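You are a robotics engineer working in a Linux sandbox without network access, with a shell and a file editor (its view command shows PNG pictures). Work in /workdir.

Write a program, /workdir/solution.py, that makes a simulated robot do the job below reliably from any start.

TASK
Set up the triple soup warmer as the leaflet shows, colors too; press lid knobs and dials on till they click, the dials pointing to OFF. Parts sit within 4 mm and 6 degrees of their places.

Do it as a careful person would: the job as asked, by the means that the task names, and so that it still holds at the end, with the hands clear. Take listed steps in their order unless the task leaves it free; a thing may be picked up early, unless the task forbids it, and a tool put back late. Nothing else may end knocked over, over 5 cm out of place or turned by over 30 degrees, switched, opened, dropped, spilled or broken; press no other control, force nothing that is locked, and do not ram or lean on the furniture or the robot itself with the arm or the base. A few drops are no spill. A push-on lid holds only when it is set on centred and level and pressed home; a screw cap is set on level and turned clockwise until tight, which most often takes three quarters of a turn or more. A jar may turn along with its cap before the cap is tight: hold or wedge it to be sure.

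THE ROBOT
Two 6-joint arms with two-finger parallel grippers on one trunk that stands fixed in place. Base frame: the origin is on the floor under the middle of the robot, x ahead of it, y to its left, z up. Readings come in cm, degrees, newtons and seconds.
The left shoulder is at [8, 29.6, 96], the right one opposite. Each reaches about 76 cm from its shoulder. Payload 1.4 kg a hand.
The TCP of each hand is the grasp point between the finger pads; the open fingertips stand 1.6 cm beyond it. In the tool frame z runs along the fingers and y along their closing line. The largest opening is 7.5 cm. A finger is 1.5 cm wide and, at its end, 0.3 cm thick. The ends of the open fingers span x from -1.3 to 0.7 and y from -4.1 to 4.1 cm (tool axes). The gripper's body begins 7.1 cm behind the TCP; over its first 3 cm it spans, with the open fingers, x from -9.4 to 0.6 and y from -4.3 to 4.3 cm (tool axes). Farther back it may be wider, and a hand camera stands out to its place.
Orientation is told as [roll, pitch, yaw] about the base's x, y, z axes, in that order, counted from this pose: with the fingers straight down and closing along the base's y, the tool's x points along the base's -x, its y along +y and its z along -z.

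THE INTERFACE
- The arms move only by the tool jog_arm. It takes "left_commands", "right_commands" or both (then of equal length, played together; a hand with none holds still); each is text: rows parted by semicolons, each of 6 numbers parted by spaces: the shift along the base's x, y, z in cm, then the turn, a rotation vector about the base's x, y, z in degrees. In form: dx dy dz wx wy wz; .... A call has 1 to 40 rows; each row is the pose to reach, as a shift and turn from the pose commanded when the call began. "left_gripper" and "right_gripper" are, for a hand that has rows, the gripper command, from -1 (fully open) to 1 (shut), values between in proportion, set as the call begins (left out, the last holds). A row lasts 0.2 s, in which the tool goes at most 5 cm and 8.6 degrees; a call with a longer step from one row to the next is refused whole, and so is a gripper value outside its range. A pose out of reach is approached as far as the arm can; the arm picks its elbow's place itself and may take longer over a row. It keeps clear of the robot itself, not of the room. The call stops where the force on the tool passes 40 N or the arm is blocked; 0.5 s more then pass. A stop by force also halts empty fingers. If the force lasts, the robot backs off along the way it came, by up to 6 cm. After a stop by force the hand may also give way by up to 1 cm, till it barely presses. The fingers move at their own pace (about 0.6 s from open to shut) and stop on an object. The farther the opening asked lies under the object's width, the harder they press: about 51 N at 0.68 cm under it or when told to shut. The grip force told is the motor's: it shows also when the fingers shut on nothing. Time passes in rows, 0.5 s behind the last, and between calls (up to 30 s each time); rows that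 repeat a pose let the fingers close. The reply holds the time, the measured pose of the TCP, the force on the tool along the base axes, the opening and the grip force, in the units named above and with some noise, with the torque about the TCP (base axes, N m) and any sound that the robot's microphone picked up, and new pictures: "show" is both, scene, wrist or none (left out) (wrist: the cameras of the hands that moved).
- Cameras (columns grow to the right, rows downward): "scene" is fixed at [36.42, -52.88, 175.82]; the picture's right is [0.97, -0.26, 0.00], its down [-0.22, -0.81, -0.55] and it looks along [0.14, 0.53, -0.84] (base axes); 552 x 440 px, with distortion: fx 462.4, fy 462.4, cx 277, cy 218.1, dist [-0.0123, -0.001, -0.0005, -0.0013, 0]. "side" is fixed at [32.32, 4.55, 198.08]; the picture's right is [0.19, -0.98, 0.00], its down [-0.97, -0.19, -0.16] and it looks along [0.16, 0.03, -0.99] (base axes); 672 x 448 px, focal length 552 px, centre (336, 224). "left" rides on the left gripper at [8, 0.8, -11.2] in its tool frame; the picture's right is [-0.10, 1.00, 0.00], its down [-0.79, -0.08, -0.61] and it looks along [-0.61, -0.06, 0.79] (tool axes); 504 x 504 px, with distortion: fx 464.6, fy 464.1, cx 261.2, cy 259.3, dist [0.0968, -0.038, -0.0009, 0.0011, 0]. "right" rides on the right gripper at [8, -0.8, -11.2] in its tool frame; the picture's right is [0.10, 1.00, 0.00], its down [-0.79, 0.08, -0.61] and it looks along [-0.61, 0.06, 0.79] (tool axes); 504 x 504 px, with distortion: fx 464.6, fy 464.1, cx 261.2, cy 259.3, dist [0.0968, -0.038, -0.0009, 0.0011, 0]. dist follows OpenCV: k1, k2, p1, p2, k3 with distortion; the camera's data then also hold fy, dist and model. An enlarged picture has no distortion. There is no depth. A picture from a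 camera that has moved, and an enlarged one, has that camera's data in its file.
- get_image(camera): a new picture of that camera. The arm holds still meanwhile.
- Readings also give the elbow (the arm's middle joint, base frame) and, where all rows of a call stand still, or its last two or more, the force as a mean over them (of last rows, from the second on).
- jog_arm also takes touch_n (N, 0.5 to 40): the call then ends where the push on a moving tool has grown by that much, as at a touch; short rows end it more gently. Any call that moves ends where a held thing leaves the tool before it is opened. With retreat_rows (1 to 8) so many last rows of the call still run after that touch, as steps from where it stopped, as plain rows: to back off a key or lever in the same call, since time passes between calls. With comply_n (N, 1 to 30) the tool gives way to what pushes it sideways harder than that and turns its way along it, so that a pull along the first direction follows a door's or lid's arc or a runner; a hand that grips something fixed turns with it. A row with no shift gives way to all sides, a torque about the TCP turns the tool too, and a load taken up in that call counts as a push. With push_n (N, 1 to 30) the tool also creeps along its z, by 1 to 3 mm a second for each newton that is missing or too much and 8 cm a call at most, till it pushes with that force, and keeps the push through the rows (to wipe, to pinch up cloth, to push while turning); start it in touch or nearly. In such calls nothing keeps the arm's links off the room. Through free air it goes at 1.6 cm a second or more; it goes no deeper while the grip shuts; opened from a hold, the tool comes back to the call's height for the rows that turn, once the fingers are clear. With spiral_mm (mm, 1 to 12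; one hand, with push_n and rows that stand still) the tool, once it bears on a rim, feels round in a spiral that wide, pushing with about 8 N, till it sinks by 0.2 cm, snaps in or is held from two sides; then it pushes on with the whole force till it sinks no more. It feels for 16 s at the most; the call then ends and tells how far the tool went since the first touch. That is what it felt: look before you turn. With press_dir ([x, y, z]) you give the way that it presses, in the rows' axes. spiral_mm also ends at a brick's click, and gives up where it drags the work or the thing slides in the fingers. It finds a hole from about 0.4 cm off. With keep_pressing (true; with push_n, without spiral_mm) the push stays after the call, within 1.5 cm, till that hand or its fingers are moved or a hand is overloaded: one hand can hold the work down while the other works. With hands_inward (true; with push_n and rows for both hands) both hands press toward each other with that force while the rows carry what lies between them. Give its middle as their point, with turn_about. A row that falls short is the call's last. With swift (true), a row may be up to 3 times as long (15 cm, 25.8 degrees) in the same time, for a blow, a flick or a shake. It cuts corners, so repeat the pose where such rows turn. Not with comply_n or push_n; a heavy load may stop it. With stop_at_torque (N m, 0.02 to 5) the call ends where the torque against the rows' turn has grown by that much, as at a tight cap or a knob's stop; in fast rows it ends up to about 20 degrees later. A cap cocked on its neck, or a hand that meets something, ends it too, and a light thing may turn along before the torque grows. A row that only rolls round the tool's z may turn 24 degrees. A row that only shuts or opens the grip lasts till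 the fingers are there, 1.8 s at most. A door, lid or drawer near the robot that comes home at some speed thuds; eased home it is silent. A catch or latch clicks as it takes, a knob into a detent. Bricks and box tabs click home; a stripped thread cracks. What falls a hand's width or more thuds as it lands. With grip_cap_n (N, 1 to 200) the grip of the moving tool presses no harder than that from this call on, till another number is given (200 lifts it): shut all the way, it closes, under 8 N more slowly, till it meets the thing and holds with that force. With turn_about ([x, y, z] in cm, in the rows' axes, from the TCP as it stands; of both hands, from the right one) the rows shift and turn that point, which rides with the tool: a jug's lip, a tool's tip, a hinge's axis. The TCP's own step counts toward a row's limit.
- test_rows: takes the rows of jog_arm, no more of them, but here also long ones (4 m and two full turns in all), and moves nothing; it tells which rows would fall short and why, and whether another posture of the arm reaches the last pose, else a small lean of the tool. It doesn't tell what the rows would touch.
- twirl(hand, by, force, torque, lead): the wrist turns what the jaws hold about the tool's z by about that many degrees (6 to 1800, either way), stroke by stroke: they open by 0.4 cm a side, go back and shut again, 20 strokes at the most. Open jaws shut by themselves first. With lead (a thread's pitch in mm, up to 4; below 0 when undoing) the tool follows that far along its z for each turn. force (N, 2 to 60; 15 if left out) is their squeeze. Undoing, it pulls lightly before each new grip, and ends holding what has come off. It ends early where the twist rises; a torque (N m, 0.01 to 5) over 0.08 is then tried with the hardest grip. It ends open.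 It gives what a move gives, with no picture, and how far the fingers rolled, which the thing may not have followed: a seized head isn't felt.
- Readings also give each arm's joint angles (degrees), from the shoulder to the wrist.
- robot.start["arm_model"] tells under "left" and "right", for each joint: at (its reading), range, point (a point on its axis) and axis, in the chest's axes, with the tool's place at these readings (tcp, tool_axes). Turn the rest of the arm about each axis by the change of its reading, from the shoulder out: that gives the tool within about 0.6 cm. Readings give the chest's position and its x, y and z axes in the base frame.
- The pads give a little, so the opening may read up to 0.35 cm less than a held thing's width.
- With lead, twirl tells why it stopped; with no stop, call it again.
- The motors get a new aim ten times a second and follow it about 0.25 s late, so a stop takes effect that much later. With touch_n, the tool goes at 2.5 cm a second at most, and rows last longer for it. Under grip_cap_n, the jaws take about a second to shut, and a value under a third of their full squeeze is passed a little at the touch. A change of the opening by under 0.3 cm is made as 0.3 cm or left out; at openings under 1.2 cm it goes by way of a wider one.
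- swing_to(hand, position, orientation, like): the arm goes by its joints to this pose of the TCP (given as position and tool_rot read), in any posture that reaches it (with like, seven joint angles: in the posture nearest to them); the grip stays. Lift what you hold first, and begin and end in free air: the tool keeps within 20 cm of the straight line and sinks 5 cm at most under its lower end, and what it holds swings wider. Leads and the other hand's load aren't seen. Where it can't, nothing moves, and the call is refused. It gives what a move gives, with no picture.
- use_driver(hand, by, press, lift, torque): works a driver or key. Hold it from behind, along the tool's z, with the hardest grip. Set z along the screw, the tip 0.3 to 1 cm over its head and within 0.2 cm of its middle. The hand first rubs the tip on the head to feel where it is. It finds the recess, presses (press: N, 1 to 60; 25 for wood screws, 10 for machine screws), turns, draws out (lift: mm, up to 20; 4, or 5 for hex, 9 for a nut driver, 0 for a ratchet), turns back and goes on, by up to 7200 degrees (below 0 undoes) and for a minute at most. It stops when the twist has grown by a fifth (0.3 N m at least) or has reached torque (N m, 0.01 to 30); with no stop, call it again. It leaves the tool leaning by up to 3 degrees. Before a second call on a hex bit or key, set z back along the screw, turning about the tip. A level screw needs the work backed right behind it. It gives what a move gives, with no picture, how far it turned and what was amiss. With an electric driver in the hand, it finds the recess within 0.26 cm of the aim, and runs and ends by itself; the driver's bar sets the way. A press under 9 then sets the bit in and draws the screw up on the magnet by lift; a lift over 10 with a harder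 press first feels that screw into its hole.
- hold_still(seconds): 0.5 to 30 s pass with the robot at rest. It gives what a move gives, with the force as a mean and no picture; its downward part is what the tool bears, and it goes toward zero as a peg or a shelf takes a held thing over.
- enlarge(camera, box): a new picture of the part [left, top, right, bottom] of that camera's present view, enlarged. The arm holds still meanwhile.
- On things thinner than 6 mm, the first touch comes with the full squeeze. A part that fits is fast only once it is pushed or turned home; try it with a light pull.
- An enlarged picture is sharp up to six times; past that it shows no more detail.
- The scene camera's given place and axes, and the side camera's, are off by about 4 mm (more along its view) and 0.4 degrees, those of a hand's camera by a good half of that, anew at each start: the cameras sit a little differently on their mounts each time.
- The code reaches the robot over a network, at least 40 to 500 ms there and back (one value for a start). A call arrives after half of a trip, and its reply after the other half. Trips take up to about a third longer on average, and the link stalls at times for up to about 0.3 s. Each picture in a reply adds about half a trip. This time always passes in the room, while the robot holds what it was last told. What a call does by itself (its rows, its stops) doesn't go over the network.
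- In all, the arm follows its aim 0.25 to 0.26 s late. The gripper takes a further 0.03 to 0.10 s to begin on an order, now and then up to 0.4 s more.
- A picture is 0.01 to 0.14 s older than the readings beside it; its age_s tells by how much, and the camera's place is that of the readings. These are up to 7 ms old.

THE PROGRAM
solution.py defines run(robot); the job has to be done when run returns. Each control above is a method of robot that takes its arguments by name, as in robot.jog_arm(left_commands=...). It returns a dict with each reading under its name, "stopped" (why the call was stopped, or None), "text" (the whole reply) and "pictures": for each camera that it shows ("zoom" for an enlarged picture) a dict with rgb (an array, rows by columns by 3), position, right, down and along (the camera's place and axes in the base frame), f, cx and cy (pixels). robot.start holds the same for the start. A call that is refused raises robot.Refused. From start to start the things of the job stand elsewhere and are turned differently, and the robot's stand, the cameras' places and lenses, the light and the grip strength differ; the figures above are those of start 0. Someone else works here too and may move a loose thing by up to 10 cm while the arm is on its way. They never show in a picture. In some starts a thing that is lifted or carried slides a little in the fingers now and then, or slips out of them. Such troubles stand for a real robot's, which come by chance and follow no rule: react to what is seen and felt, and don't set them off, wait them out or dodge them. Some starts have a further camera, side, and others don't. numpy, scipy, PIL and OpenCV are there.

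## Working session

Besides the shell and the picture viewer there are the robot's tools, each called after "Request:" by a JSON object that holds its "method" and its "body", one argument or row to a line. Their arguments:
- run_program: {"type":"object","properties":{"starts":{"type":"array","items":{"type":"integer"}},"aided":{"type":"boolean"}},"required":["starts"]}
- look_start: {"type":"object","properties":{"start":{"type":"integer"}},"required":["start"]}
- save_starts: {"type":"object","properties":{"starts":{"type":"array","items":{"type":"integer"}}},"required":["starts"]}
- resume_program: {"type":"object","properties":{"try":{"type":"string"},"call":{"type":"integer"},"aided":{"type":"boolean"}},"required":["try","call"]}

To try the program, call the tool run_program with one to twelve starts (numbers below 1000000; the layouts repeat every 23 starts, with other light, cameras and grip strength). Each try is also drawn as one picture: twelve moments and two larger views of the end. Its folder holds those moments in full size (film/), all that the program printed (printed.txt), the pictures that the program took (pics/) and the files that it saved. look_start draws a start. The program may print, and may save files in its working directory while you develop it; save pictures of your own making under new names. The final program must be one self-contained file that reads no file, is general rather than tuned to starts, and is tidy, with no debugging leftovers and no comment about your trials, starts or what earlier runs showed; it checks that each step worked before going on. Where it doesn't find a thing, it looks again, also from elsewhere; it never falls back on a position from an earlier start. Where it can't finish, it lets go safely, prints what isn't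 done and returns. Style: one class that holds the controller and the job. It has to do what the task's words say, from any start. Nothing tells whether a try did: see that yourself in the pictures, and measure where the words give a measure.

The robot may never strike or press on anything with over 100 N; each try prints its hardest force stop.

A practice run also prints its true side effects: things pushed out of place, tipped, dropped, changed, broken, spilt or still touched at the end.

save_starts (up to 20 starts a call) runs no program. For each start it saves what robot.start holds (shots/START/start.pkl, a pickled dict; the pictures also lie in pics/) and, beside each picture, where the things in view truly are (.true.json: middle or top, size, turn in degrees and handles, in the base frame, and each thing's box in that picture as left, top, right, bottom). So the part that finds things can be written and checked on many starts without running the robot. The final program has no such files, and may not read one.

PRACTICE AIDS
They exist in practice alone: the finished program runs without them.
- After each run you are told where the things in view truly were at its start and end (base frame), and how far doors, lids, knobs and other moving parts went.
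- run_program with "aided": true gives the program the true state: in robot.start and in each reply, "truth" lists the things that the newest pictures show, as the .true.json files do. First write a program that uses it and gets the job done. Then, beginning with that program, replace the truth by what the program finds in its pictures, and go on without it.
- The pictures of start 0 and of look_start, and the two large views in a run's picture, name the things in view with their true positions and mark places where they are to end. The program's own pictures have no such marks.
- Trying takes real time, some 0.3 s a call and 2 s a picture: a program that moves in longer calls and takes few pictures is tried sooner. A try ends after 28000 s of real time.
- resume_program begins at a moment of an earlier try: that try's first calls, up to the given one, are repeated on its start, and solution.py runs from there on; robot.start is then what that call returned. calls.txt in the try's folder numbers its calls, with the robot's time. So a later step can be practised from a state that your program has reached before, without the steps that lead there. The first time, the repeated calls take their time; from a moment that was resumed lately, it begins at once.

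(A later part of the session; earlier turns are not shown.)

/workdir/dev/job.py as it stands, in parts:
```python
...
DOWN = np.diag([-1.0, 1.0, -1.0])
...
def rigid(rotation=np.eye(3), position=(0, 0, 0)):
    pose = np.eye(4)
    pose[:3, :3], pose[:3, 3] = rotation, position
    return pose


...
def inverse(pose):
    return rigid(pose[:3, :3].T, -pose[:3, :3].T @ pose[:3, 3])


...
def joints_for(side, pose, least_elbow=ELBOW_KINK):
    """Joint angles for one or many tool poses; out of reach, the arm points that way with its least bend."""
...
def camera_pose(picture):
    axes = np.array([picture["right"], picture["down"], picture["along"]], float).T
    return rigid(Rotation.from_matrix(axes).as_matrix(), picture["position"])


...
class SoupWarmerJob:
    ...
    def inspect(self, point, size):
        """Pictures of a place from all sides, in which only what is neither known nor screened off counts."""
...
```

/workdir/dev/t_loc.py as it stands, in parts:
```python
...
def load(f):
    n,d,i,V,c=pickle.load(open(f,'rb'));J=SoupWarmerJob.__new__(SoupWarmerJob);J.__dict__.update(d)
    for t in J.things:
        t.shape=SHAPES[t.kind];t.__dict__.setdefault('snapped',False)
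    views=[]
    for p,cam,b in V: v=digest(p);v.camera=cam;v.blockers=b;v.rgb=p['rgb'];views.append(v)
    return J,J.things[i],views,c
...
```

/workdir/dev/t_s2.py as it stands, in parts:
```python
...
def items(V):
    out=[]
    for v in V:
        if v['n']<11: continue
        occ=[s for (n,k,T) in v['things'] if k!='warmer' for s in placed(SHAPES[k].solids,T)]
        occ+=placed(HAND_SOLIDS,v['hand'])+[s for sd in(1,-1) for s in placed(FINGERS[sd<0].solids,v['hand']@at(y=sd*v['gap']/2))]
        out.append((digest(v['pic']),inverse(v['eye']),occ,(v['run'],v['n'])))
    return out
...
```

View /workdir/v/s.png

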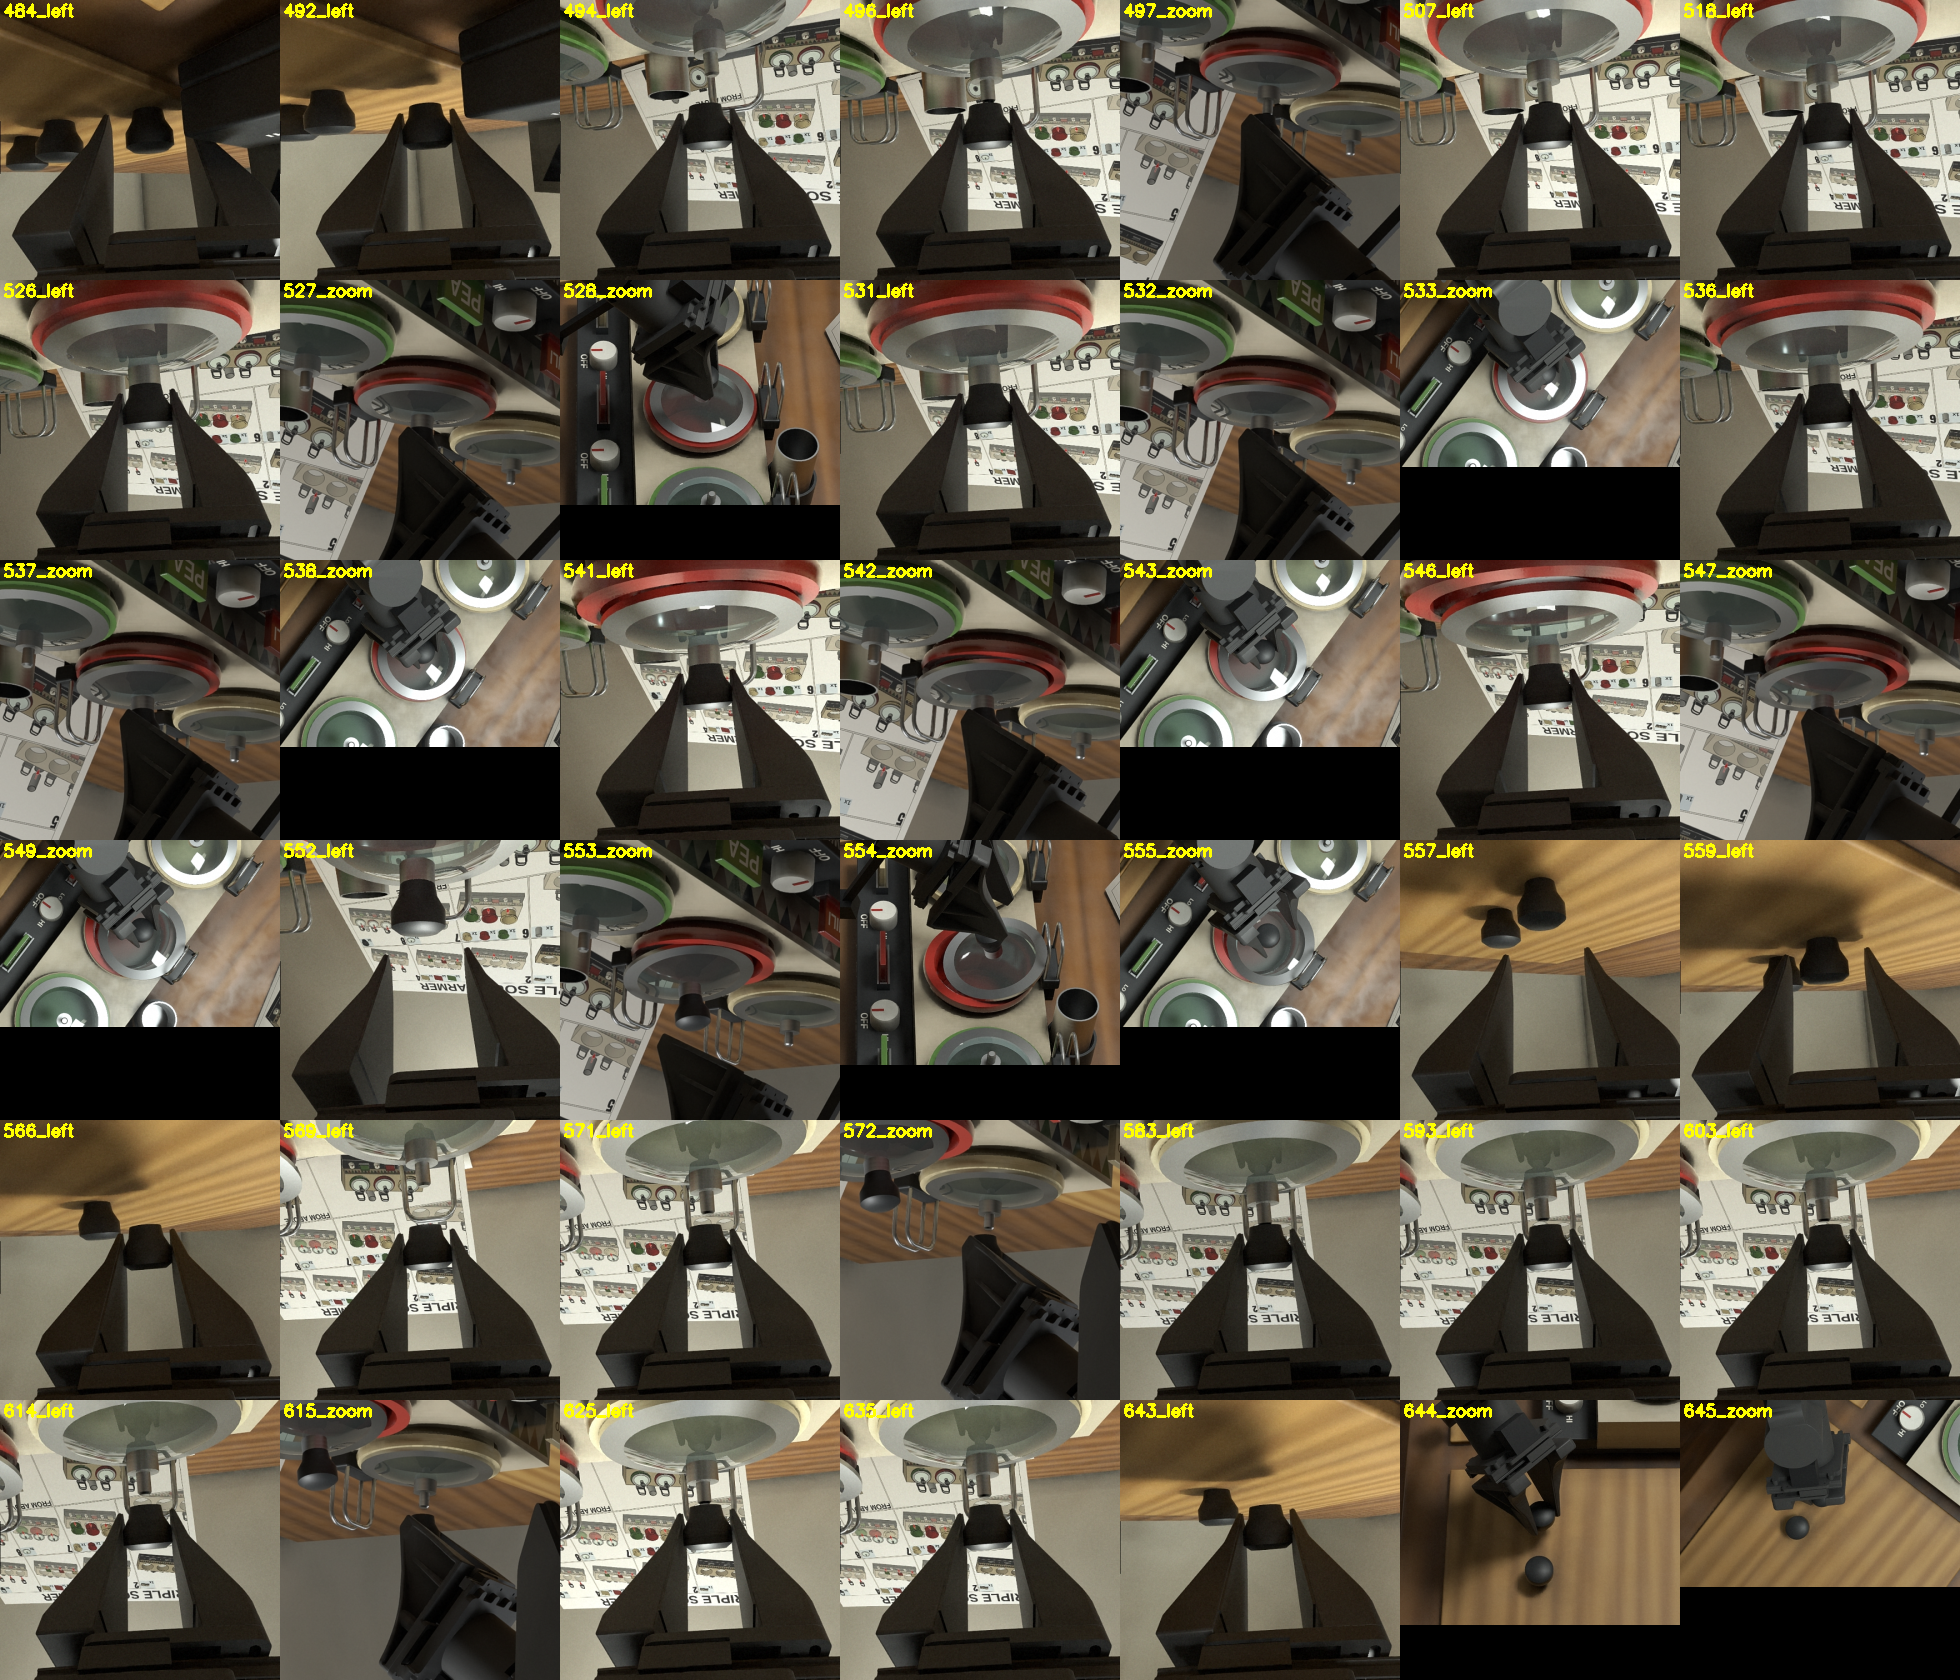

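```bash
cd /workdir; cat runs/0[0-3]*/log.txt | grep "TEXT" | sed 's/TEXT [0-9]* //; s/[0-9.-]\+/#/g' | sort | uniq -c | sort -rn | cut -c1-260 | head -20; grep -n "def take_reading" -A32 src/d_estimate.py; grep -n "swing" runs/039_start159/calls.txt | head; grep -n "MOST_LEAD\|^FRICTION\|^BACKLASH\|JOINT_RANGE =" -A1 src/a_geometry.py; grep -n "def lead_for" -A12 src/a_geometry.py
```

```text
    571     heard: snap
     48     stopped in row # (left hand): the arm was blocked; the commanded pose is now the measured one
     17     stopped in row # (right hand): the arm was blocked; the commanded pose is now the measured one
     16     stopped in row # (left hand): the held thing left the tool; the commanded pose is now the measured one
     16     heard: thud
      3     the left forearm leant on something, up to # N
      3     stopped in row # (right hand): the held thing left the tool; the commanded pose is now the measured one
      2     stopped in row # (left hand): the arm was blocked (hand on something outside); the commanded pose is now the measured one
      2     heard: pop
52:    def take_reading(self, arm, reply):
53-        angles = reply[arm.name + "_tool_rot"]
54-        self.set_read(arm, rigid(Rotation.from_euler("xyz", angles, degrees=True).as_matrix() @ DOWN,
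55-                                 reply[arm.name + "_position"]))
56-        arm.gap, arm.posture = reply[arm.name + "_finger_gap"], reply[arm.name + "_joint angles"]
57-        for finger, side in zip(arm.fingers, (1, -1)):
58-            finger.pose = at(y=side * arm.gap / 2)
59-
60-    def set_read(self, arm, pose):
61-        """Takes in where the motors say the tool is; what was learnt about its sway fades with the way gone."""
62-        q = joints_for(arm.side, pose)
63-        way = q - getattr(arm, "q", q)
64-        arm.q, arm.read, arm.slack = q, pose, np.clip(arm.slack - way, -BACKLASH, BACKLASH)
65-        true = q + arm.slack + arm.flange.learnt
66-        arm.flange.pose = at(-8, -30 * arm.side, -96) @ forward(arm.side, true)
67-        arm.flange.basis = np.kron(np.eye(2), arm.flange.pose[:3, :3].T) @ joint_twists(arm.side, true)
68-        kept = np.exp(-np.linalg.norm(way) / SWAY_RANGE)
69-        arm.hand.pose = screw(kept * between(np.eye(4), arm.hand.pose))
70-        self.remap(arm.hand, kept * np.eye(6))
71-        self.loosen(arm.hand, SWAY * np.sqrt(1 - kept ** 2))
72-
73-    def world(self, frame):
74-        return np.eye(4) if frame is None else self.world(frame.parent) @ frame.pose
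75-
76-    def relative(self, frame, origin):
77-        return inverse(self.world(origin)) @ self.world(frame)
78-
79-    def drift(self, frame):
80-        """Maps the filter's errors to a frame's twist, in world axes about the world's origin."""
81-        if frame is None:
82-            return np.zeros((6, len(self.cov)))
83-        matrix = self.drift(frame.parent)
84-        matrix[:, frame.slots] += in_world(self.world(frame)) @ frame.basis
```

```bash
cd /workdir; python3 - <<'E'
import json,glob,sys,numpy as np
sys.path.insert(0,'dev');import job
from job import *
np.set_printoptions(precision=1,suppress=True,linewidth=200)
fs=sorted(glob.glob('runs/039_start159/pics/*_left.json'),key=lambda f:int(f.split('/')[-1].split('_')[0]))
print(json.load(open(fs[0])))
import inspect;print(inspect.getsource(SoupWarmerJob.__init__)[:2600])
E
grep -n "def forward" -B12 -A60 src/a_geometry.py | sed -n '1,110p'
```

```text
{'position': [24.1, 24.16, 109.4], 'right': [0.0956, 0.9954, 0.0093], 'down': [0.7708, -0.08, 0.6321], 'along': [0.63, -0.0533, -0.7748], 'f': 464.6, 'cx': 261.2, 'cy': 259.3, 'fy': 464.1, 'dist': [0.0968, -0.038, -0.0009, 0.0011, 0], 'model': 'radial', 'age_s': 0.028}
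    def __init__(self, robot):
        self.robot = robot
        self.random = np.random.default_rng(0)
        self.frames, self.things, self.cov = [], [], np.zeros((0, 0))
        self.boards, self.seats, self.known_costs = {}, leaflet_seats(), {}
        pictures = robot.start["pictures"]
        self.fixed = [self.add_camera(name, None, camera_pose(pictures[name]), pictures[name], 0.5, 0.4)
                      for name in ("scene", "side") if name in pictures]
        self.arms = [self.add_arm("left", 1), self.add_arm("right", -1)]
```

```bash
cd /workdir; sed -n '60,135p' src/a_geometry.py; sed -n '1,50p' src/d_estimate.py
```

```text
def between(start, end):
    """The twist about the start's origin that leads from one pose to the other."""
    return np.r_[end[:3, 3] - start[:3, 3], turn_vector(end[:3, :3] @ start[:3, :3].T)]


def lever(arm):
    """Maps a twist about some point to the same twist about that point plus arm."""
    matrix = np.eye(6)
    matrix[:3, 3:] = np.radians(np.cross(np.eye(3), arm)).T
    return matrix


def in_world(pose):
    """Maps a twist in a frame's own axes to one in world axes about the world's origin."""
    return lever(-pose[:3, 3]) @ np.kron(np.eye(2), pose[:3, :3])


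def heading(pose):
    return np.degrees(np.arctan2(pose[1, 0] - pose[0, 1], pose[0, 0] + pose[1, 1]))


def lean(pose):
    return np.degrees(np.arccos(np.clip(pose[2, 2], -1, 1)))


def levelled(pose):
    return at(*pose[:3, 3], heading(pose))


def steadied(pose):
    return levelled(pose) if lean(pose) < 4 else pose


def wrap(angle, period=360):
    return (angle + period / 2) % period - period / 2


def unit(vectors):
    return vectors / (np.linalg.norm(vectors, axis=-1, keepdims=True) + 1e-12)


def pointing(azimuth, tilt):
    """Tool axes with level jaws and the fingers tilted from straight down toward azimuth."""
    return turn([0, 0, azimuth]) @ turn([0, -tilt, 0]) @ DOWN


# ---------------------------------------------------------------- edge and solid models

SAMPLE_STEP = 0.08


def edge(centres, tangents, radius=0.0, slope=0.0):
    """Edge samples: sharp ones, or with a radius the two outlines of a round surface."""
    count = len(centres)
    rank = (np.arange(count) * 0.618034 + 0.3) % 1
    sides = (1, -1) if np.any(radius) else (1,)
    return np.vstack([np.c_[centres, unit(np.broadcast_to(tangents, (count, 3))),
                            np.broadcast_to(radius, count), np.full(count, slope),
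                            np.full(count, side), rank] for side in sides])


def spread_along(length):
    count = max(2, int(length / SAMPLE_STEP))
    return (np.arange(count) + 1.0) / (count + 1)


def line(*corners, radius=0.0):
    corners = np.array(corners, float)
    return np.vstack([edge(a + np.outer(spread_along(np.linalg.norm(b - a)), b - a), b - a, radius)
                      for a, b in zip(corners, corners[1:])])


def ring(radius, z, x=0.0, y=0.0):
    angle = 2 * np.pi * spread_along(2 * np.pi * radius)
    cos, sin = np.cos(angle), np.sin(angle)


# ---------------------------------------------------------------- the controller and the job

class SoupWarmerJob:
    def __init__(self, robot):
        self.robot = robot
        self.random = np.random.default_rng(0)
        self.frames, self.things, self.cov = [], [], np.zeros((0, 0))
        self.boards, self.seats, self.known_costs = {}, leaflet_seats(), {}
        pictures = robot.start["pictures"]
        self.fixed = [self.add_camera(name, None, camera_pose(pictures[name]), pictures[name], 0.5, 0.4)
                      for name in ("scene", "side") if name in pictures]
        self.arms = [self.add_arm("left", 1), self.add_arm("right", -1)]

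    # ------------------------------------------------------------ frames and their filter

    def add_frame(self, name, parent, pose, sigma, **more):
        size = len(self.cov)
        self.cov = np.pad(self.cov, (0, 6))
        frame = Record(name=name, parent=parent, pose=pose, slots=slice(size, size + 6),
                       basis=np.eye(6), learnt=np.zeros(6), **more)
        self.frames.append(frame)
        self.loosen(frame, sigma)
        return frame

    def add_camera(self, name, parent, pose, picture, shift, swing):
        return self.add_frame(name, parent, pose, [shift] * 3 + [swing] * 3, lens=lens_of(picture))

    def add_arm(self, name, side):
        start, arm = self.robot.start, Record(name=name, side=side, slack=np.zeros(6), load=None, finger_fits=0)
        arm.base = self.add_frame(name + " base", None, at(8, 30 * side, 96), [0.4] * 3 + [0.2, 0.5, 0.2])
        arm.flange = self.add_frame(name + " joints", arm.base, np.eye(4), [0.5, 1.0, 1.0, 2.0, 1.5, 3.5])
        arm.bend = self.add_frame(name + " bend", arm.flange, np.eye(4), [0.25] * 3 + [0.5] * 3)
        arm.hand = self.add_frame(name + " hand", arm.bend, np.eye(4), SWAY)
        arm.fingers = [self.add_frame("finger", arm.hand, np.eye(4), np.zeros(6), kind="finger", shape=shape_)
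                       for shape_ in FINGERS]
        self.take_reading(arm, start)
        arm.aim, arm.sag = arm.q, np.zeros(6)
        arm.mount = inverse(arm.read) @ camera_pose(start["pictures"][name])
        arm.camera = self.add_camera(name, arm.hand, arm.mount, start["pictures"][name], 0.2, 0.25)
        arm.body = shape([np.zeros((0, 10))], camera_bodies(arm.mount), step=0.9)
        arm.cloud = np.vstack([arm.body.cloud] + [skin(body, 2.2) for body in HAND_BODIES])
        return arm

    def partner(self, arm):
        return next(other for other in self.arms if other is not arm)

    def holder(self, thing):
        return next((arm for arm in self.arms if arm.load is thing), None)
```

```bash
cd /workdir; cat > dev/t_park.py <<'E'
import json,glob,sys,numpy as np
np.set_printoptions(precision=2,suppress=True,linewidth=200)
for d in sys.argv[1:]:
  last={}
  print(d)
  for f in sorted(glob.glob(f'/workdir/runs/{d}/pics/*_zoom.json'),key=lambda f:int(f.split('/')[-1].split('_')[0])):
    j=json.load(open(f));p=np.array(j['position'])
    if p[2]>150: continue
    k='L' if p[1]>10 else 'R'
    if k=='L' and (k not in last or np.linalg.norm(p-last[k])>.03): print(f.split('/')[-1][:-10],k,p,end=' | ')
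    last[k]=p
  print()
E
python3 dev/t_park.py 039_start159 039_start164 039_start153 035_start144; grep -c swing runs/039*/calls.txt runs/035*/calls.txt | tr '\n' ' '
```

```text
039_start159
100 L [ 23.17  49.65 108.5 ] | 461 L [ 23.16  50.   107.61] | 467 L [ 23.12  49.98 107.6 ] | 662 L [ 23.23  49.8  108.19] | 674 L [ 23.17  49.76 108.17] | 689 L [ 23.09  49.71 108.12] | 696 L [ 23.06  49.7  108.11] | 812 L [ 23.17  49.78 108.28] | 820 L [ 23.12  49.77 108.25] | 824 L [ 23.1   49.79 108.1 ] | 839 L [ 23.55  49.97 108.08] | 851 L [ 23.48  49.96 108.06] | 866 L [ 23.16  49.72 108.29] | 878 L [ 23.08  49.72 108.27] | 991 L [ 23.19  49.77 108.11] | 1104 L [ 22.99  49.74 108.15] | 1222 L [ 23.35  50.03 108.22] | 1234 L [ 23.26  49.99 108.19] | 1389 L [ 23.26  50.1  106.95] | 1393 L [ 23.25  50.11 106.99] | 1397 L [ 23.27  50.13 107.  ] | 1401 L [ 23.27  50.14 107.04] | 
039_start164
093 L [ 22.89  49.4  108.34] | 103 L [ 22.85  49.39 108.34] | 372 L [ 22.87  49.27 108.37] | 477 L [ 22.95  49.18 108.2 ] | 483 L [ 22.9   49.17 108.19] | 487 L [ 22.87  49.18 108.16] | 555 L [ 23.09  49.22 108.4 ] | 
039_start153
092 L [ 22.83  49.34 108.48] | 101 L [ 22.8   49.33 108.47] | 401 L [ 23.02  49.09 108.35] | 408 L [ 22.93  49.07 108.32] | 414 L [ 22.89  49.06 108.32] | 426 L [ 22.9   49.07 108.35] | 584 L [ 23.11  49.19 108.29] | 
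035_start144
096 L [ 23.08  49.45 108.43] | 105 L [ 23.06  49.42 108.44] | 549 L [ 22.81  50.   108.49] | 553 L [ 22.78  49.99 108.48] | 
runs/039_start153/calls.txt:2 runs/039_start154/calls.txt:2 runs/039_start155/calls.txt:2 runs/039_start156/calls.txt:0 runs/039_start157/calls.txt:2 runs/039_start158/calls.txt:0 runs/039_start159/calls.txt:0 runs/039_start160/calls.txt:0 runs/039_start161/calls.txt:0 runs/039_start162/calls.txt:0 runs/039_start163/calls.txt:0 runs/039_start164/calls.txt:0 runs/035_start142/calls.txt:2 runs/035_start143/calls.txt:0 runs/035_start144/calls.txt:0 runs/035_start145/calls.txt:0 runs/035_start146/calls.txt:0 runs/035_start147/calls.txt:2 runs/035_start148/calls.txt:0 runs/035_start149/calls.txt:0 runs/035_start150/calls.txt:0 runs/035_start151/calls.txt:0 runs/035_start152/calls.txt:2 
```

```bash
cd /workdir; grep -n "JOINT_RANGE\b.*=\|^FRICTION\|^BACKLASH\|MOST_LEAD\|STIFF" src/*.py | head; grep -n "def joints_for" -A26 src/*.py | cut -d- -f3-; grep -n "def lead_for" -A8 src/*.py| cut -d- -f3-; cat > dev/t_qpics.py <<'E'
import json,glob,sys,numpy as np
sys.path.insert(0,'/workdir/dev')
from job import *
np.set_printoptions(precision=1,suppress=True,linewidth=200)
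import pickle
s=pickle.load(open(sorted(glob.glob('/workdir/shots/*/start.pkl'))[0],'rb'))
read=rigid(Rotation.from_euler("xyz", s['left_tool_rot'], degrees=True).as_matrix() @ DOWN,s['left_position']);mount=inverse(read)@camera_pose(s['pictures']['left'])
d,a,b=sys.argv[1],int(sys.argv[2]),int(sys.argv[3])
for f in sorted(glob.glob(f'/workdir/runs/{d}/pics/*_left.json'),key=lambda f:int(f.split('/')[-1].split('_')[0])):
    n=int(f.split('/')[-1].split('_')[0])
    if a<=n<=b:
        j={k:np.array(v) if isinstance(v,list) else v for k,v in json.load(open(f)).items()};T=camera_pose(j)@inverse(mount);print(n,np.round(T[:3,3],2).tolist(),joints_for(1,T),'tilt %.1f jaw %.1f'%(np.degrees(np.arccos(-T[2,2])),np.degrees(np.arcsin(T[2,1]))))
E
python3 dev/t_qpics.py 039_start159 400 700; echo; python3 dev/t_qpics.py 034_start136 400 600
```

```text
src/c_helpers.py:6:JOINT_RANGE = np.array([[-120, -30, 32, -86, 30, -116], [120, 116, 166, 86, 150, 116]])
src/c_helpers.py:7:FRICTION = np.array([0.22, 0.95, 0.48, 0.45, 0.5, 0.42])
src/c_helpers.py:8:STIFFNESS = np.array([80.0, 80.0, 80.0, 10.0, 10.0, 10.0])
src/c_helpers.py:10:BACKLASH = np.array([0.1, 0.03, 0.0, 0.0, 0.12, 0.05])
src/c_helpers.py:11:MOST_LEAD = 4.8  # a call that ends with the tool farther than this from its aim may count as blocked
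src/c_helpers.py:58:    return np.degrees(np.degrees(joint_twists(side, q)[:3]).T @ force / 100 / STIFFNESS)
src/e_motion.py:86:        if np.linalg.norm(between(forward(arm.side, q), forward(arm.side, aims[-1]))[:3]) > MOST_LEAD:
src/c_helpers.py:29:def joints_for(side, pose, least_elbow=ELBOW_KINK):
    """Joint angles for one or many tool poses; out of reach, the arm points that way with its least bend."""
    x, y, z = (pose[..., :3, :3] @ WRIST + pose[..., :3, 3] - (6, 30 * side, 0)).T
    yaw = np.degrees(np.arctan2(y, x))
    hand = turn(np.multiply.outer(-yaw, UP)) @ pose[..., :3, :3] @ DOWN
    pitch, sway, roll = Rotation.from_matrix(hand).as_euler("YXZ", degrees=True).T
    out = np.hypot(x, y) - SHOULDER[0] + LINKS[2] * np.sin(np.radians(pitch))
    up = z - SHOULDER[1] + LINKS[2] * np.cos(np.radians(pitch))
    upper, lower = LINKS[:2]
    bend = np.arccos(np.clip((out ** 2 + up ** 2 - upper ** 2 - lower ** 2) / (2 * upper * lower), -1, 1))
    bend = np.maximum(bend, np.radians(least_elbow - ELBOW_KINK))
    shoulder = np.degrees(np.arctan2(out, up) - np.arctan2(lower * np.sin(bend), upper + lower * np.cos(bend)))
    elbow = np.degrees(bend) + ELBOW_KINK
    return np.stack([-side * yaw, shoulder, elbow, pitch + 180 - shoulder - elbow, 90 + side * sway, side * roll], -1)


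def joint_room(q):
    """How many degrees the joints keep from their limits."""
    return np.minimum(q - JOINT_RANGE[0], JOINT_RANGE[1] - q).min(-1)


def joint_twists(side, q):
    """Columns: the tool's twist for one degree of each joint."""
    pose = forward(side, q)
    return np.array([between(pose, forward(side, q + step)) * 100 for step in np.eye(6) / 100]).T


src/c_helpers.py:56:def lead_for(side, q, force):
    """How far the joints' aims must lie beyond their angles for the tool to push with this force."""
    return np.degrees(np.degrees(joint_twists(side, q)[:3]).T @ force / 100 / STIFFNESS)


@cache
def grasps_for(kind, tipped):
    """Tool poses in a part's frame, by grip, tilt and azimuth, and how awkward each is."""
    rule, tilts = HANDLING[kind], np.arange(-138.0, 140, 4) if tipped else np.arange(2.0, 75, 2)
402 [63.47, 16.89, 91.64] [ 12.4  34.7  95.  -12.   88.7   1.3] tilt 62.4 jaw -1.7
428 [43.69, -13.02, 83.47] [48.5 48.9 74.  18.7 89.7  3.1] tilt 38.4 jaw -2.2
430 [43.64, -13.1, 80.44] [48.5 51.6 76.5 13.3 89.7  3.3] tilt 38.5 jaw -2.3
433 [43.82, -12.99, 82.18] [48.2 50.  75.4 16.  89.4  3.1] tilt 38.7 jaw -2.4
437 [63.86, 30.17, 89.45] [-0.2 48.  61.5 33.  90.9  3.3] tilt 37.5 jaw -1.3
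439 [64.02, 30.11, 88.88] [-0.1 48.1 62.8 31.2 90.8  3.1] tilt 38.0 jaw -1.3
445 [63.84, 30.19, 91.02] [-0.2 44.2 66.1 29.  90.9  3.3] tilt 40.8 jaw -1.5
447 [51.25, -10.04, 81.64] [ 39.3  55.9  67.7  14.4  79.2 -10.2] tilt 43.2 jaw -1.1
482 [53.94, -10.11, 81.22] [39.6 58.3 66.3  8.8 89.4  2.7] tilt 46.7 jaw -2.3
484 [53.81, -9.82, 78.34] [39.5 61.  67.7  5.2 89.4  2.4] tilt 46.1 jaw -2.2
492 [54.46, -10.23, 80.1] [ 39.5  56.8  78.7 -11.3  90.1   3.2] tilt 55.9 jaw -2.6
494 [63.88, 16.14, 91.22] [13.6 38.6 83.8  2.7 91.   2.3] tilt 55.0 jaw -1.3
496 [63.92, 16.43, 89.59] [13.1 40.1 84.6  1.1 90.7  3.2] tilt 54.2 jaw -2.2
507 [64.18, 16.5, 89.5] [13.1 40.4 84.6  0.3 90.8  2.6] tilt 54.7 jaw -1.7
518 [63.99, 16.51, 89.46] [13.1 40.3 84.4  1.2 90.8  2.6] tilt 54.1 jaw -1.6
526 [64.24, 16.24, 88.25] [13.2 41.8 85.2 -1.7 90.5  2.7] tilt 54.7 jaw -1.9
531 [64.23, 16.33, 88.6] [13.2 40.5 88.7 -6.6 90.7  2.9] tilt 57.4 jaw -2.1
536 [64.28, 16.53, 88.87] [ 13.   39.5  92.5 -12.6  91.    3.3] tilt 60.7 jaw -2.4
541 [64.6, 16.56, 89.06] [ 13.   39.4  94.6 -17.7  91.4   3.7] tilt 63.6 jaw -2.7
546 [64.88, 16.79, 89.27] [ 12.9  39.4  96.  -21.2  92.1   4.2] tilt 65.8 jaw -2.9
552 [65.0, 16.74, 92.16] [ 12.9  36.3  97.  -22.4  92.    4.3] tilt 69.1 jaw -3.3
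557 [51.07, -14.86, 82.32] [44.  57.2 68.8  2.4 87.1  0.8] tilt 51.6 jaw -2.5
559 [51.05, -14.84, 79.05] [44.1 61.1 68.9 -0.7 87.2  0.2] tilt 50.8 jaw -1.9
566 [51.42, -15.06, 81.12] [ 43.9  56.8  79.1 -15.7  86.9   0.4] tilt 59.8 jaw -1.9
569 [63.67, 29.88, 91.59] [ 0.6 33.3 93.9 -5.2 92.5  3. ] tilt 58.0 jaw -1.2
571 [63.73, 29.96, 90.01] [ 0.3 34.7 95.8 -8.9 91.9  3.4] tilt 58.4 jaw -1.9
583 [63.61, 30.18, 89.64] [ 0.1 34.9 96.4 -9.5 91.8  3.3] tilt 58.3 jaw -1.8
593 [63.81, 29.98, 89.9] [ 0.3 35.1 95.2 -8.3 91.7  3.1] tilt 58.1 jaw -1.7
603 [63.76, 29.96, 89.86] [ 0.3 35.  95.5 -8.5 91.7  3. ] tilt 58.1 jaw -1.6
614 [63.81, 29.94, 90.22] [ 0.3 34.7 95.4 -8.5 91.4  2.9] tilt 58.5 jaw -1.7
625 [63.76, 30.03, 89.74] [ 0.2 35.2 95.3 -8.3 91.7  3.1] tilt 57.9 jaw -1.7
635 [63.86, 30.07, 90.09] [ 0.1 35.1 94.5 -7.4 91.4  3.1] tilt 57.8 jaw -1.9
643 [51.08, -14.76, 80.55] [ 43.8  56.9  79.2 -14.3  86.6   1.1] tilt 58.3 jaw -2.7
647 [50.91, -14.69, 78.88] [ 43.9  58.7  80.1 -17.1  86.7   0.6] tilt 58.4 jaw -2.3
656 [51.29, -15.01, 81.97] [ 43.9  55.2  82.5 -20.1  86.6   0.2] tilt 62.5 jaw -1.8

422 [43.36, -12.99, 83.7] [48.7 47.9 75.7 17.6 89.6  2.9] tilt 38.8 jaw -2.2
424 [43.28, -12.96, 80.52] [48.7 50.9 77.7 13.  89.6  2.5] tilt 38.4 jaw -1.9
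427 [43.47, -12.93, 82.29] [48.5 49.1 76.9 15.1 89.5  2.5] tilt 38.9 jaw -2.0
431 [63.74, 30.22, 90.21] [-0.1 46.1 63.5 31.6 90.9  1.7] tilt 38.8 jaw -0.4
433 [63.89, 30.12, 88.88] [-0.1 47.1 64.8 29.5 90.6  2.7] tilt 38.6 jaw -1.2
438 [63.89, 30.31, 91.17] [-0.3 46.4 60.9 34.  90.6  2.3] tilt 38.7 jaw -0.9
440 [51.17, -9.79, 81.97] [ 39.4  56.9  63.6  20.1  79.9 -11.3] tilt 40.5 jaw -0.5
442 [50.95, -9.89, 79.17] [ 39.5  59.   66.3  14.9  79.3 -11.7] tilt 40.9 jaw -0.6
447 [51.14, -9.74, 80.37] [ 39.3  58.   65.4  17.   79.5 -11.7] tilt 40.8 jaw -0.4
450 [63.81, 30.15, 91.65] [-0.3 44.7 63.4 31.9 90.2  2.2] tilt 40.0 jaw -1.3
452 [63.93, 30.41, 90.48] [-0.5 45.4 64.7 29.9 90.3  1.7] tilt 39.9 jaw -0.9
457 [64.13, 30.18, 88.42] [-0.3 48.4 63.2 30.2 90.2  1.9] tilt 38.2 jaw -1.0
460 [64.1, 30.44, 88.67] [-0.5 48.1 63.3 30.2 90.4  1.7] tilt 38.3 jaw -0.8
462 [64.1, 30.51, 88.61] [-0.5 48.2 63.3 30.2 90.4  1.6] tilt 38.3 jaw -0.7
465 [64.04, 30.58, 91.28] [-0.5 47.6 58.1 36.3 90.6  1.6] tilt 38.0 jaw -0.5
467 [50.96, -14.6, 82.35] [44.  58.1 65.2  8.  86.8 -0.2] tilt 48.8 jaw -1.9
469 [50.7, -14.72, 79.32] [44.2 61.1 66.6  3.9 86.7 -0.6] tilt 48.5 jaw -1.8
473 [50.9, -14.61, 80.95] [44.  59.4 66.   5.9 86.7 -0.7] tilt 48.7 jaw -1.7
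476 [63.36, 16.65, 92.39] [12.7 40.5 73.  18.6 89.2  1.6] tilt 47.9 jaw -1.8
478 [63.4, 16.74, 90.78] [12.8 42.  73.7 17.3 89.4  1.1] tilt 47.0 jaw -1.2
485 [63.51, 16.7, 88.99] [12.7 43.3 75.8 13.9 89.3  1.4] tilt 47.1 jaw -1.5
487 [63.67, 16.86, 88.99] [12.7 43.3 76.  13.2 89.8  1.2] tilt 47.5 jaw -1.0
490 [63.7, 16.95, 91.7] [12.6 41.7 72.5 18.1 89.8  1. ] tilt 47.6 jaw -0.9
492 [50.7, -19.35, 82.5] [47.6 63.3 58.6  3.6 89.7  2.9] tilt 54.5 jaw -2.5
494 [50.56, -19.46, 79.63] [47.7 66.3 59.5 -0.3 89.4  2.5] tilt 54.5 jaw -2.4
499 [50.81, -19.54, 81.34] [47.5 64.5 59.6  0.4 89.1  2.4] tilt 55.5 jaw -2.5
502 [63.31, 2.96, 92.1] [25.3 48.2 63.9 14.3 91.1  3.9] tilt 53.6 jaw -2.5
504 [63.43, 3.15, 90.95] [25.  48.7 65.8 11.7 90.7  3.4] tilt 53.7 jaw -2.4
510 [63.54, 2.95, 89.09] [25.2 50.3 67.2  8.8 91.   3.6] tilt 53.7 jaw -2.3
513 [63.54, 3.13, 91.57] [25.  49.  63.6 14.1 90.8  3.4] tilt 53.3 jaw -2.3
```

```bash
cd /workdir; d=runs/039_start159; awk '{printf "%s:%s:%s ", $1,int($2),substr($4,1,1)} NR%40==0{print ""}' $d/calls.txt | sed -n '29,34p'; python3 dev/t_qpics.py 039_start159 1150 1400
```

```text
1121:2216:j 1122:2218:j 1123:2219:g 1124:2221:j 1125:2222:j 1126:2224:j 1127:2226:j 1128:2227:j 1129:2230:j 1130:2231:j 1131:2237:j 1132:2239:j 1133:2239:g 1134:2241:j 1135:2243:j 1136:2244:j 1137:2246:j 1138:2247:j 1139:2250:j 1140:2252:j 1141:2257:j 1142:2259:j 1143:2268:j 1144:2270:j 1145:2270:g 1146:2270:e 1147:2271:e 1148:2273:j 1149:2273:g 1150:2275:j 1151:2277:j 1152:2278:j 1153:2280:j 1154:2280:g 1155:2281:e 1156:2290:j 1157:2291:e 1158:2292:e 1159:2293:e 1160:2294:e 
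1161:2295:e 1162:2296:e 1163:2297:e 1164:2298:e 1165:2299:e 1166:2300:e 1167:2301:e 1168:2302:e 1169:2303:e 1170:2305:e 1171:2306:e 1172:2307:e 1173:2317:j 1174:2318:g 1175:2320:j 1176:2320:g 1177:2322:j 1178:2324:j 1179:2325:j 1180:2327:j 1181:2328:j 1182:2330:j 1183:2330:g 1184:2340:j 1185:2342:j 1186:2342:g 1187:2343:e 1188:2343:e 1189:2346:j 1190:2346:g 1191:2348:j 1192:2350:j 1193:2351:j 1194:2353:j 1195:2355:j 1196:2357:j 1197:2359:j 1198:2364:j 1199:2366:j 1200:2366:g 
1201:2367:e 1202:2368:e 1203:2370:j 1204:2371:j 1205:2373:j 1206:2375:j 1207:2376:j 1208:2379:j 1209:2380:j 1210:2385:j 1211:2387:j 1212:2388:g 1213:2389:e 1214:2390:e 1215:2392:j 1216:2393:j 1217:2395:j 1218:2396:j 1219:2398:j 1220:2401:j 1221:2402:j 1222:2407:j 1223:2409:j 1224:2409:g 1225:2410:e 1226:2411:e 1227:2414:j 1228:2415:j 1229:2417:j 1230:2418:j 1231:2420:j 1232:2422:j 1233:2424:j 1234:2429:j 1235:2431:j 1236:2431:g 1237:2434:j 1238:2435:j 1239:2437:j 1240:2439:j 
1241:2440:j 1242:2443:j 1243:2444:j 1244:2449:j 1245:2451:j 1246:2452:g 1247:2453:e 1248:2455:j 1249:2456:j 1250:2458:j 1251:2460:j 1252:2461:j 1253:2464:j 1254:2465:j 1255:2471:j 1256:2472:j 1257:2473:g 1258:2474:e 1259:2475:e 1260:2477:j 1261:2478:j 1262:2480:j 1263:2482:j 1264:2483:j 1265:2486:j 1266:2487:j 1267:2492:j 1268:2494:j 1269:2504:j 1270:2505:j 1271:2505:g 1272:2506:e 1273:2507:e 1274:2509:j 1275:2509:g 1276:2511:j 1277:2512:j 1278:2514:j 1279:2515:j 1280:2517:j 
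1281:2520:j 1282:2521:j 1283:2526:j 1284:2528:j 1285:2528:g 1286:2530:j 1287:2532:j 1288:2533:j 1289:2535:j 1290:2537:j 1291:2539:j 1292:2541:j 1293:2546:j 1294:2547:j 1295:2549:j 1296:2558:j 1297:2565:j 1298:2567:j 1299:2571:j 1300:2577:j 1301:2579:j 1302:2584:j 1303:2590:j 1304:2592:j 1305:2597:j 1306:2604:j 1307:2606:j 1308:2610:j 1309:2617:j 1310:2619:j 1311:2623:j 1312:2629:j 1313:2631:j 1314:2635:j 1315:2642:j 1316:2644:j 1317:2649:j 1318:2655:j 1319:2657:j 1320:2662:j 
1321:2662:e 1322:2664:e 1323:2665:e 1324:2666:e 1325:2667:e 1326:2668:e 1327:2669:e 1328:2670:e 1329:2671:e 1330:2672:e 1331:2674:e 1332:2675:e 1333:2676:e 1334:2678:e 1335:2679:e 1336:2680:e 1155 [64.14, 30.26, 89.74] [  0.3  35.6  95.5 -10.2  92.9   4.1] tilt 59.1 jaw -2.0
1165 [64.01, 30.03, 90.06] [ 0.5 35.1 95.7 -9.8 92.7  3.9] tilt 59.1 jaw -1.9
1175 [63.9, 30.17, 89.85] [  0.3  35.1  96.1 -10.2  92.6   4. ] tilt 59.0 jaw -2.1
1185 [63.98, 30.09, 89.79] [  0.2  35.3  95.9 -10.2  92.2   4.1] tilt 59.0 jaw -2.4
1196 [64.02, 30.14, 90.11] [ 0.3 35.  95.7 -9.9 92.6  4.1] tilt 59.2 jaw -2.2
1208 [51.62, -16.39, 81.18] [ 44.2  59.1  74.5 -13.4  85.   -0.1] tilt 60.0 jaw -2.5
1212 [51.56, -16.47, 79.84] [ 44.3  60.7  75.1 -16.2  85.2  -0.1] tilt 60.5 jaw -2.3
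1217 [51.74, -16.26, 82.13] [ 43.9  57.4  78.8 -19.8  84.4  -0.5] tilt 63.7 jaw -2.1
1237 [50.87, -16.97, 82.09] [ 54.1  66.8  53.8  11.  130.7  37.3] tilt 59.8 jaw -6.2
1239 [50.87, -16.7, 78.7] [ 54.   70.4  53.9   8.3 130.7  38. ] tilt 59.1 jaw -6.0
1246 [51.14, -16.98, 79.97] [ 54.1  66.9  62.7  -4.3 131.3  35.7] tilt 64.3 jaw -9.5
1249 [63.58, 30.01, 91.75] [ -1.5  31.5 104.2 -22.8  86.9   7.7] tilt 67.0 jaw -8.3
1253 [63.64, 30.31, 90.13] [ -1.7  33.6 104.3 -23.9  87.    7.2] tilt 66.1 jaw -7.8
1264 [63.82, 30.18, 90.86] [ -1.5  33.  104.2 -24.3  87.1   6.8] tilt 67.1 jaw -7.4
1276 [63.8, 30.24, 90.94] [ -1.5  32.8 104.7 -25.1  87.4   6.5] tilt 67.6 jaw -7.0
1288 [63.78, 30.08, 90.9] [ -1.3  32.9 105.3 -26.2  87.3   6.6] tilt 68.1 jaw -7.1
1300 [63.61, 30.14, 90.81] [ -1.3  32.7 105.7 -26.1  87.6   6.6] tilt 67.8 jaw -7.0
1310 [63.73, 30.44, 91.03] [ -1.6  32.6 105.1 -25.5  87.7   6.4] tilt 67.8 jaw -6.8
1321 [63.75, 30.4, 91.01] [ -1.6  32.7 105.2 -25.7  87.6   6.2] tilt 67.9 jaw -6.7
1336 [51.26, -16.77, 81.76] [ 54.   63.6  67.4  -9.2 131.6  34.8] tilt 66.8 jaw -11.4
1340 [51.38, -16.7, 80.16] [ 53.8  65.8  66.5  -9.5 131.6  36.3] tilt 66.2 jaw -12.1
1350 [51.42, -16.72, 79.74] [ 53.6  66.1  66.4  -9.4 130.5  37.2] tilt 65.5 jaw -12.9
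```

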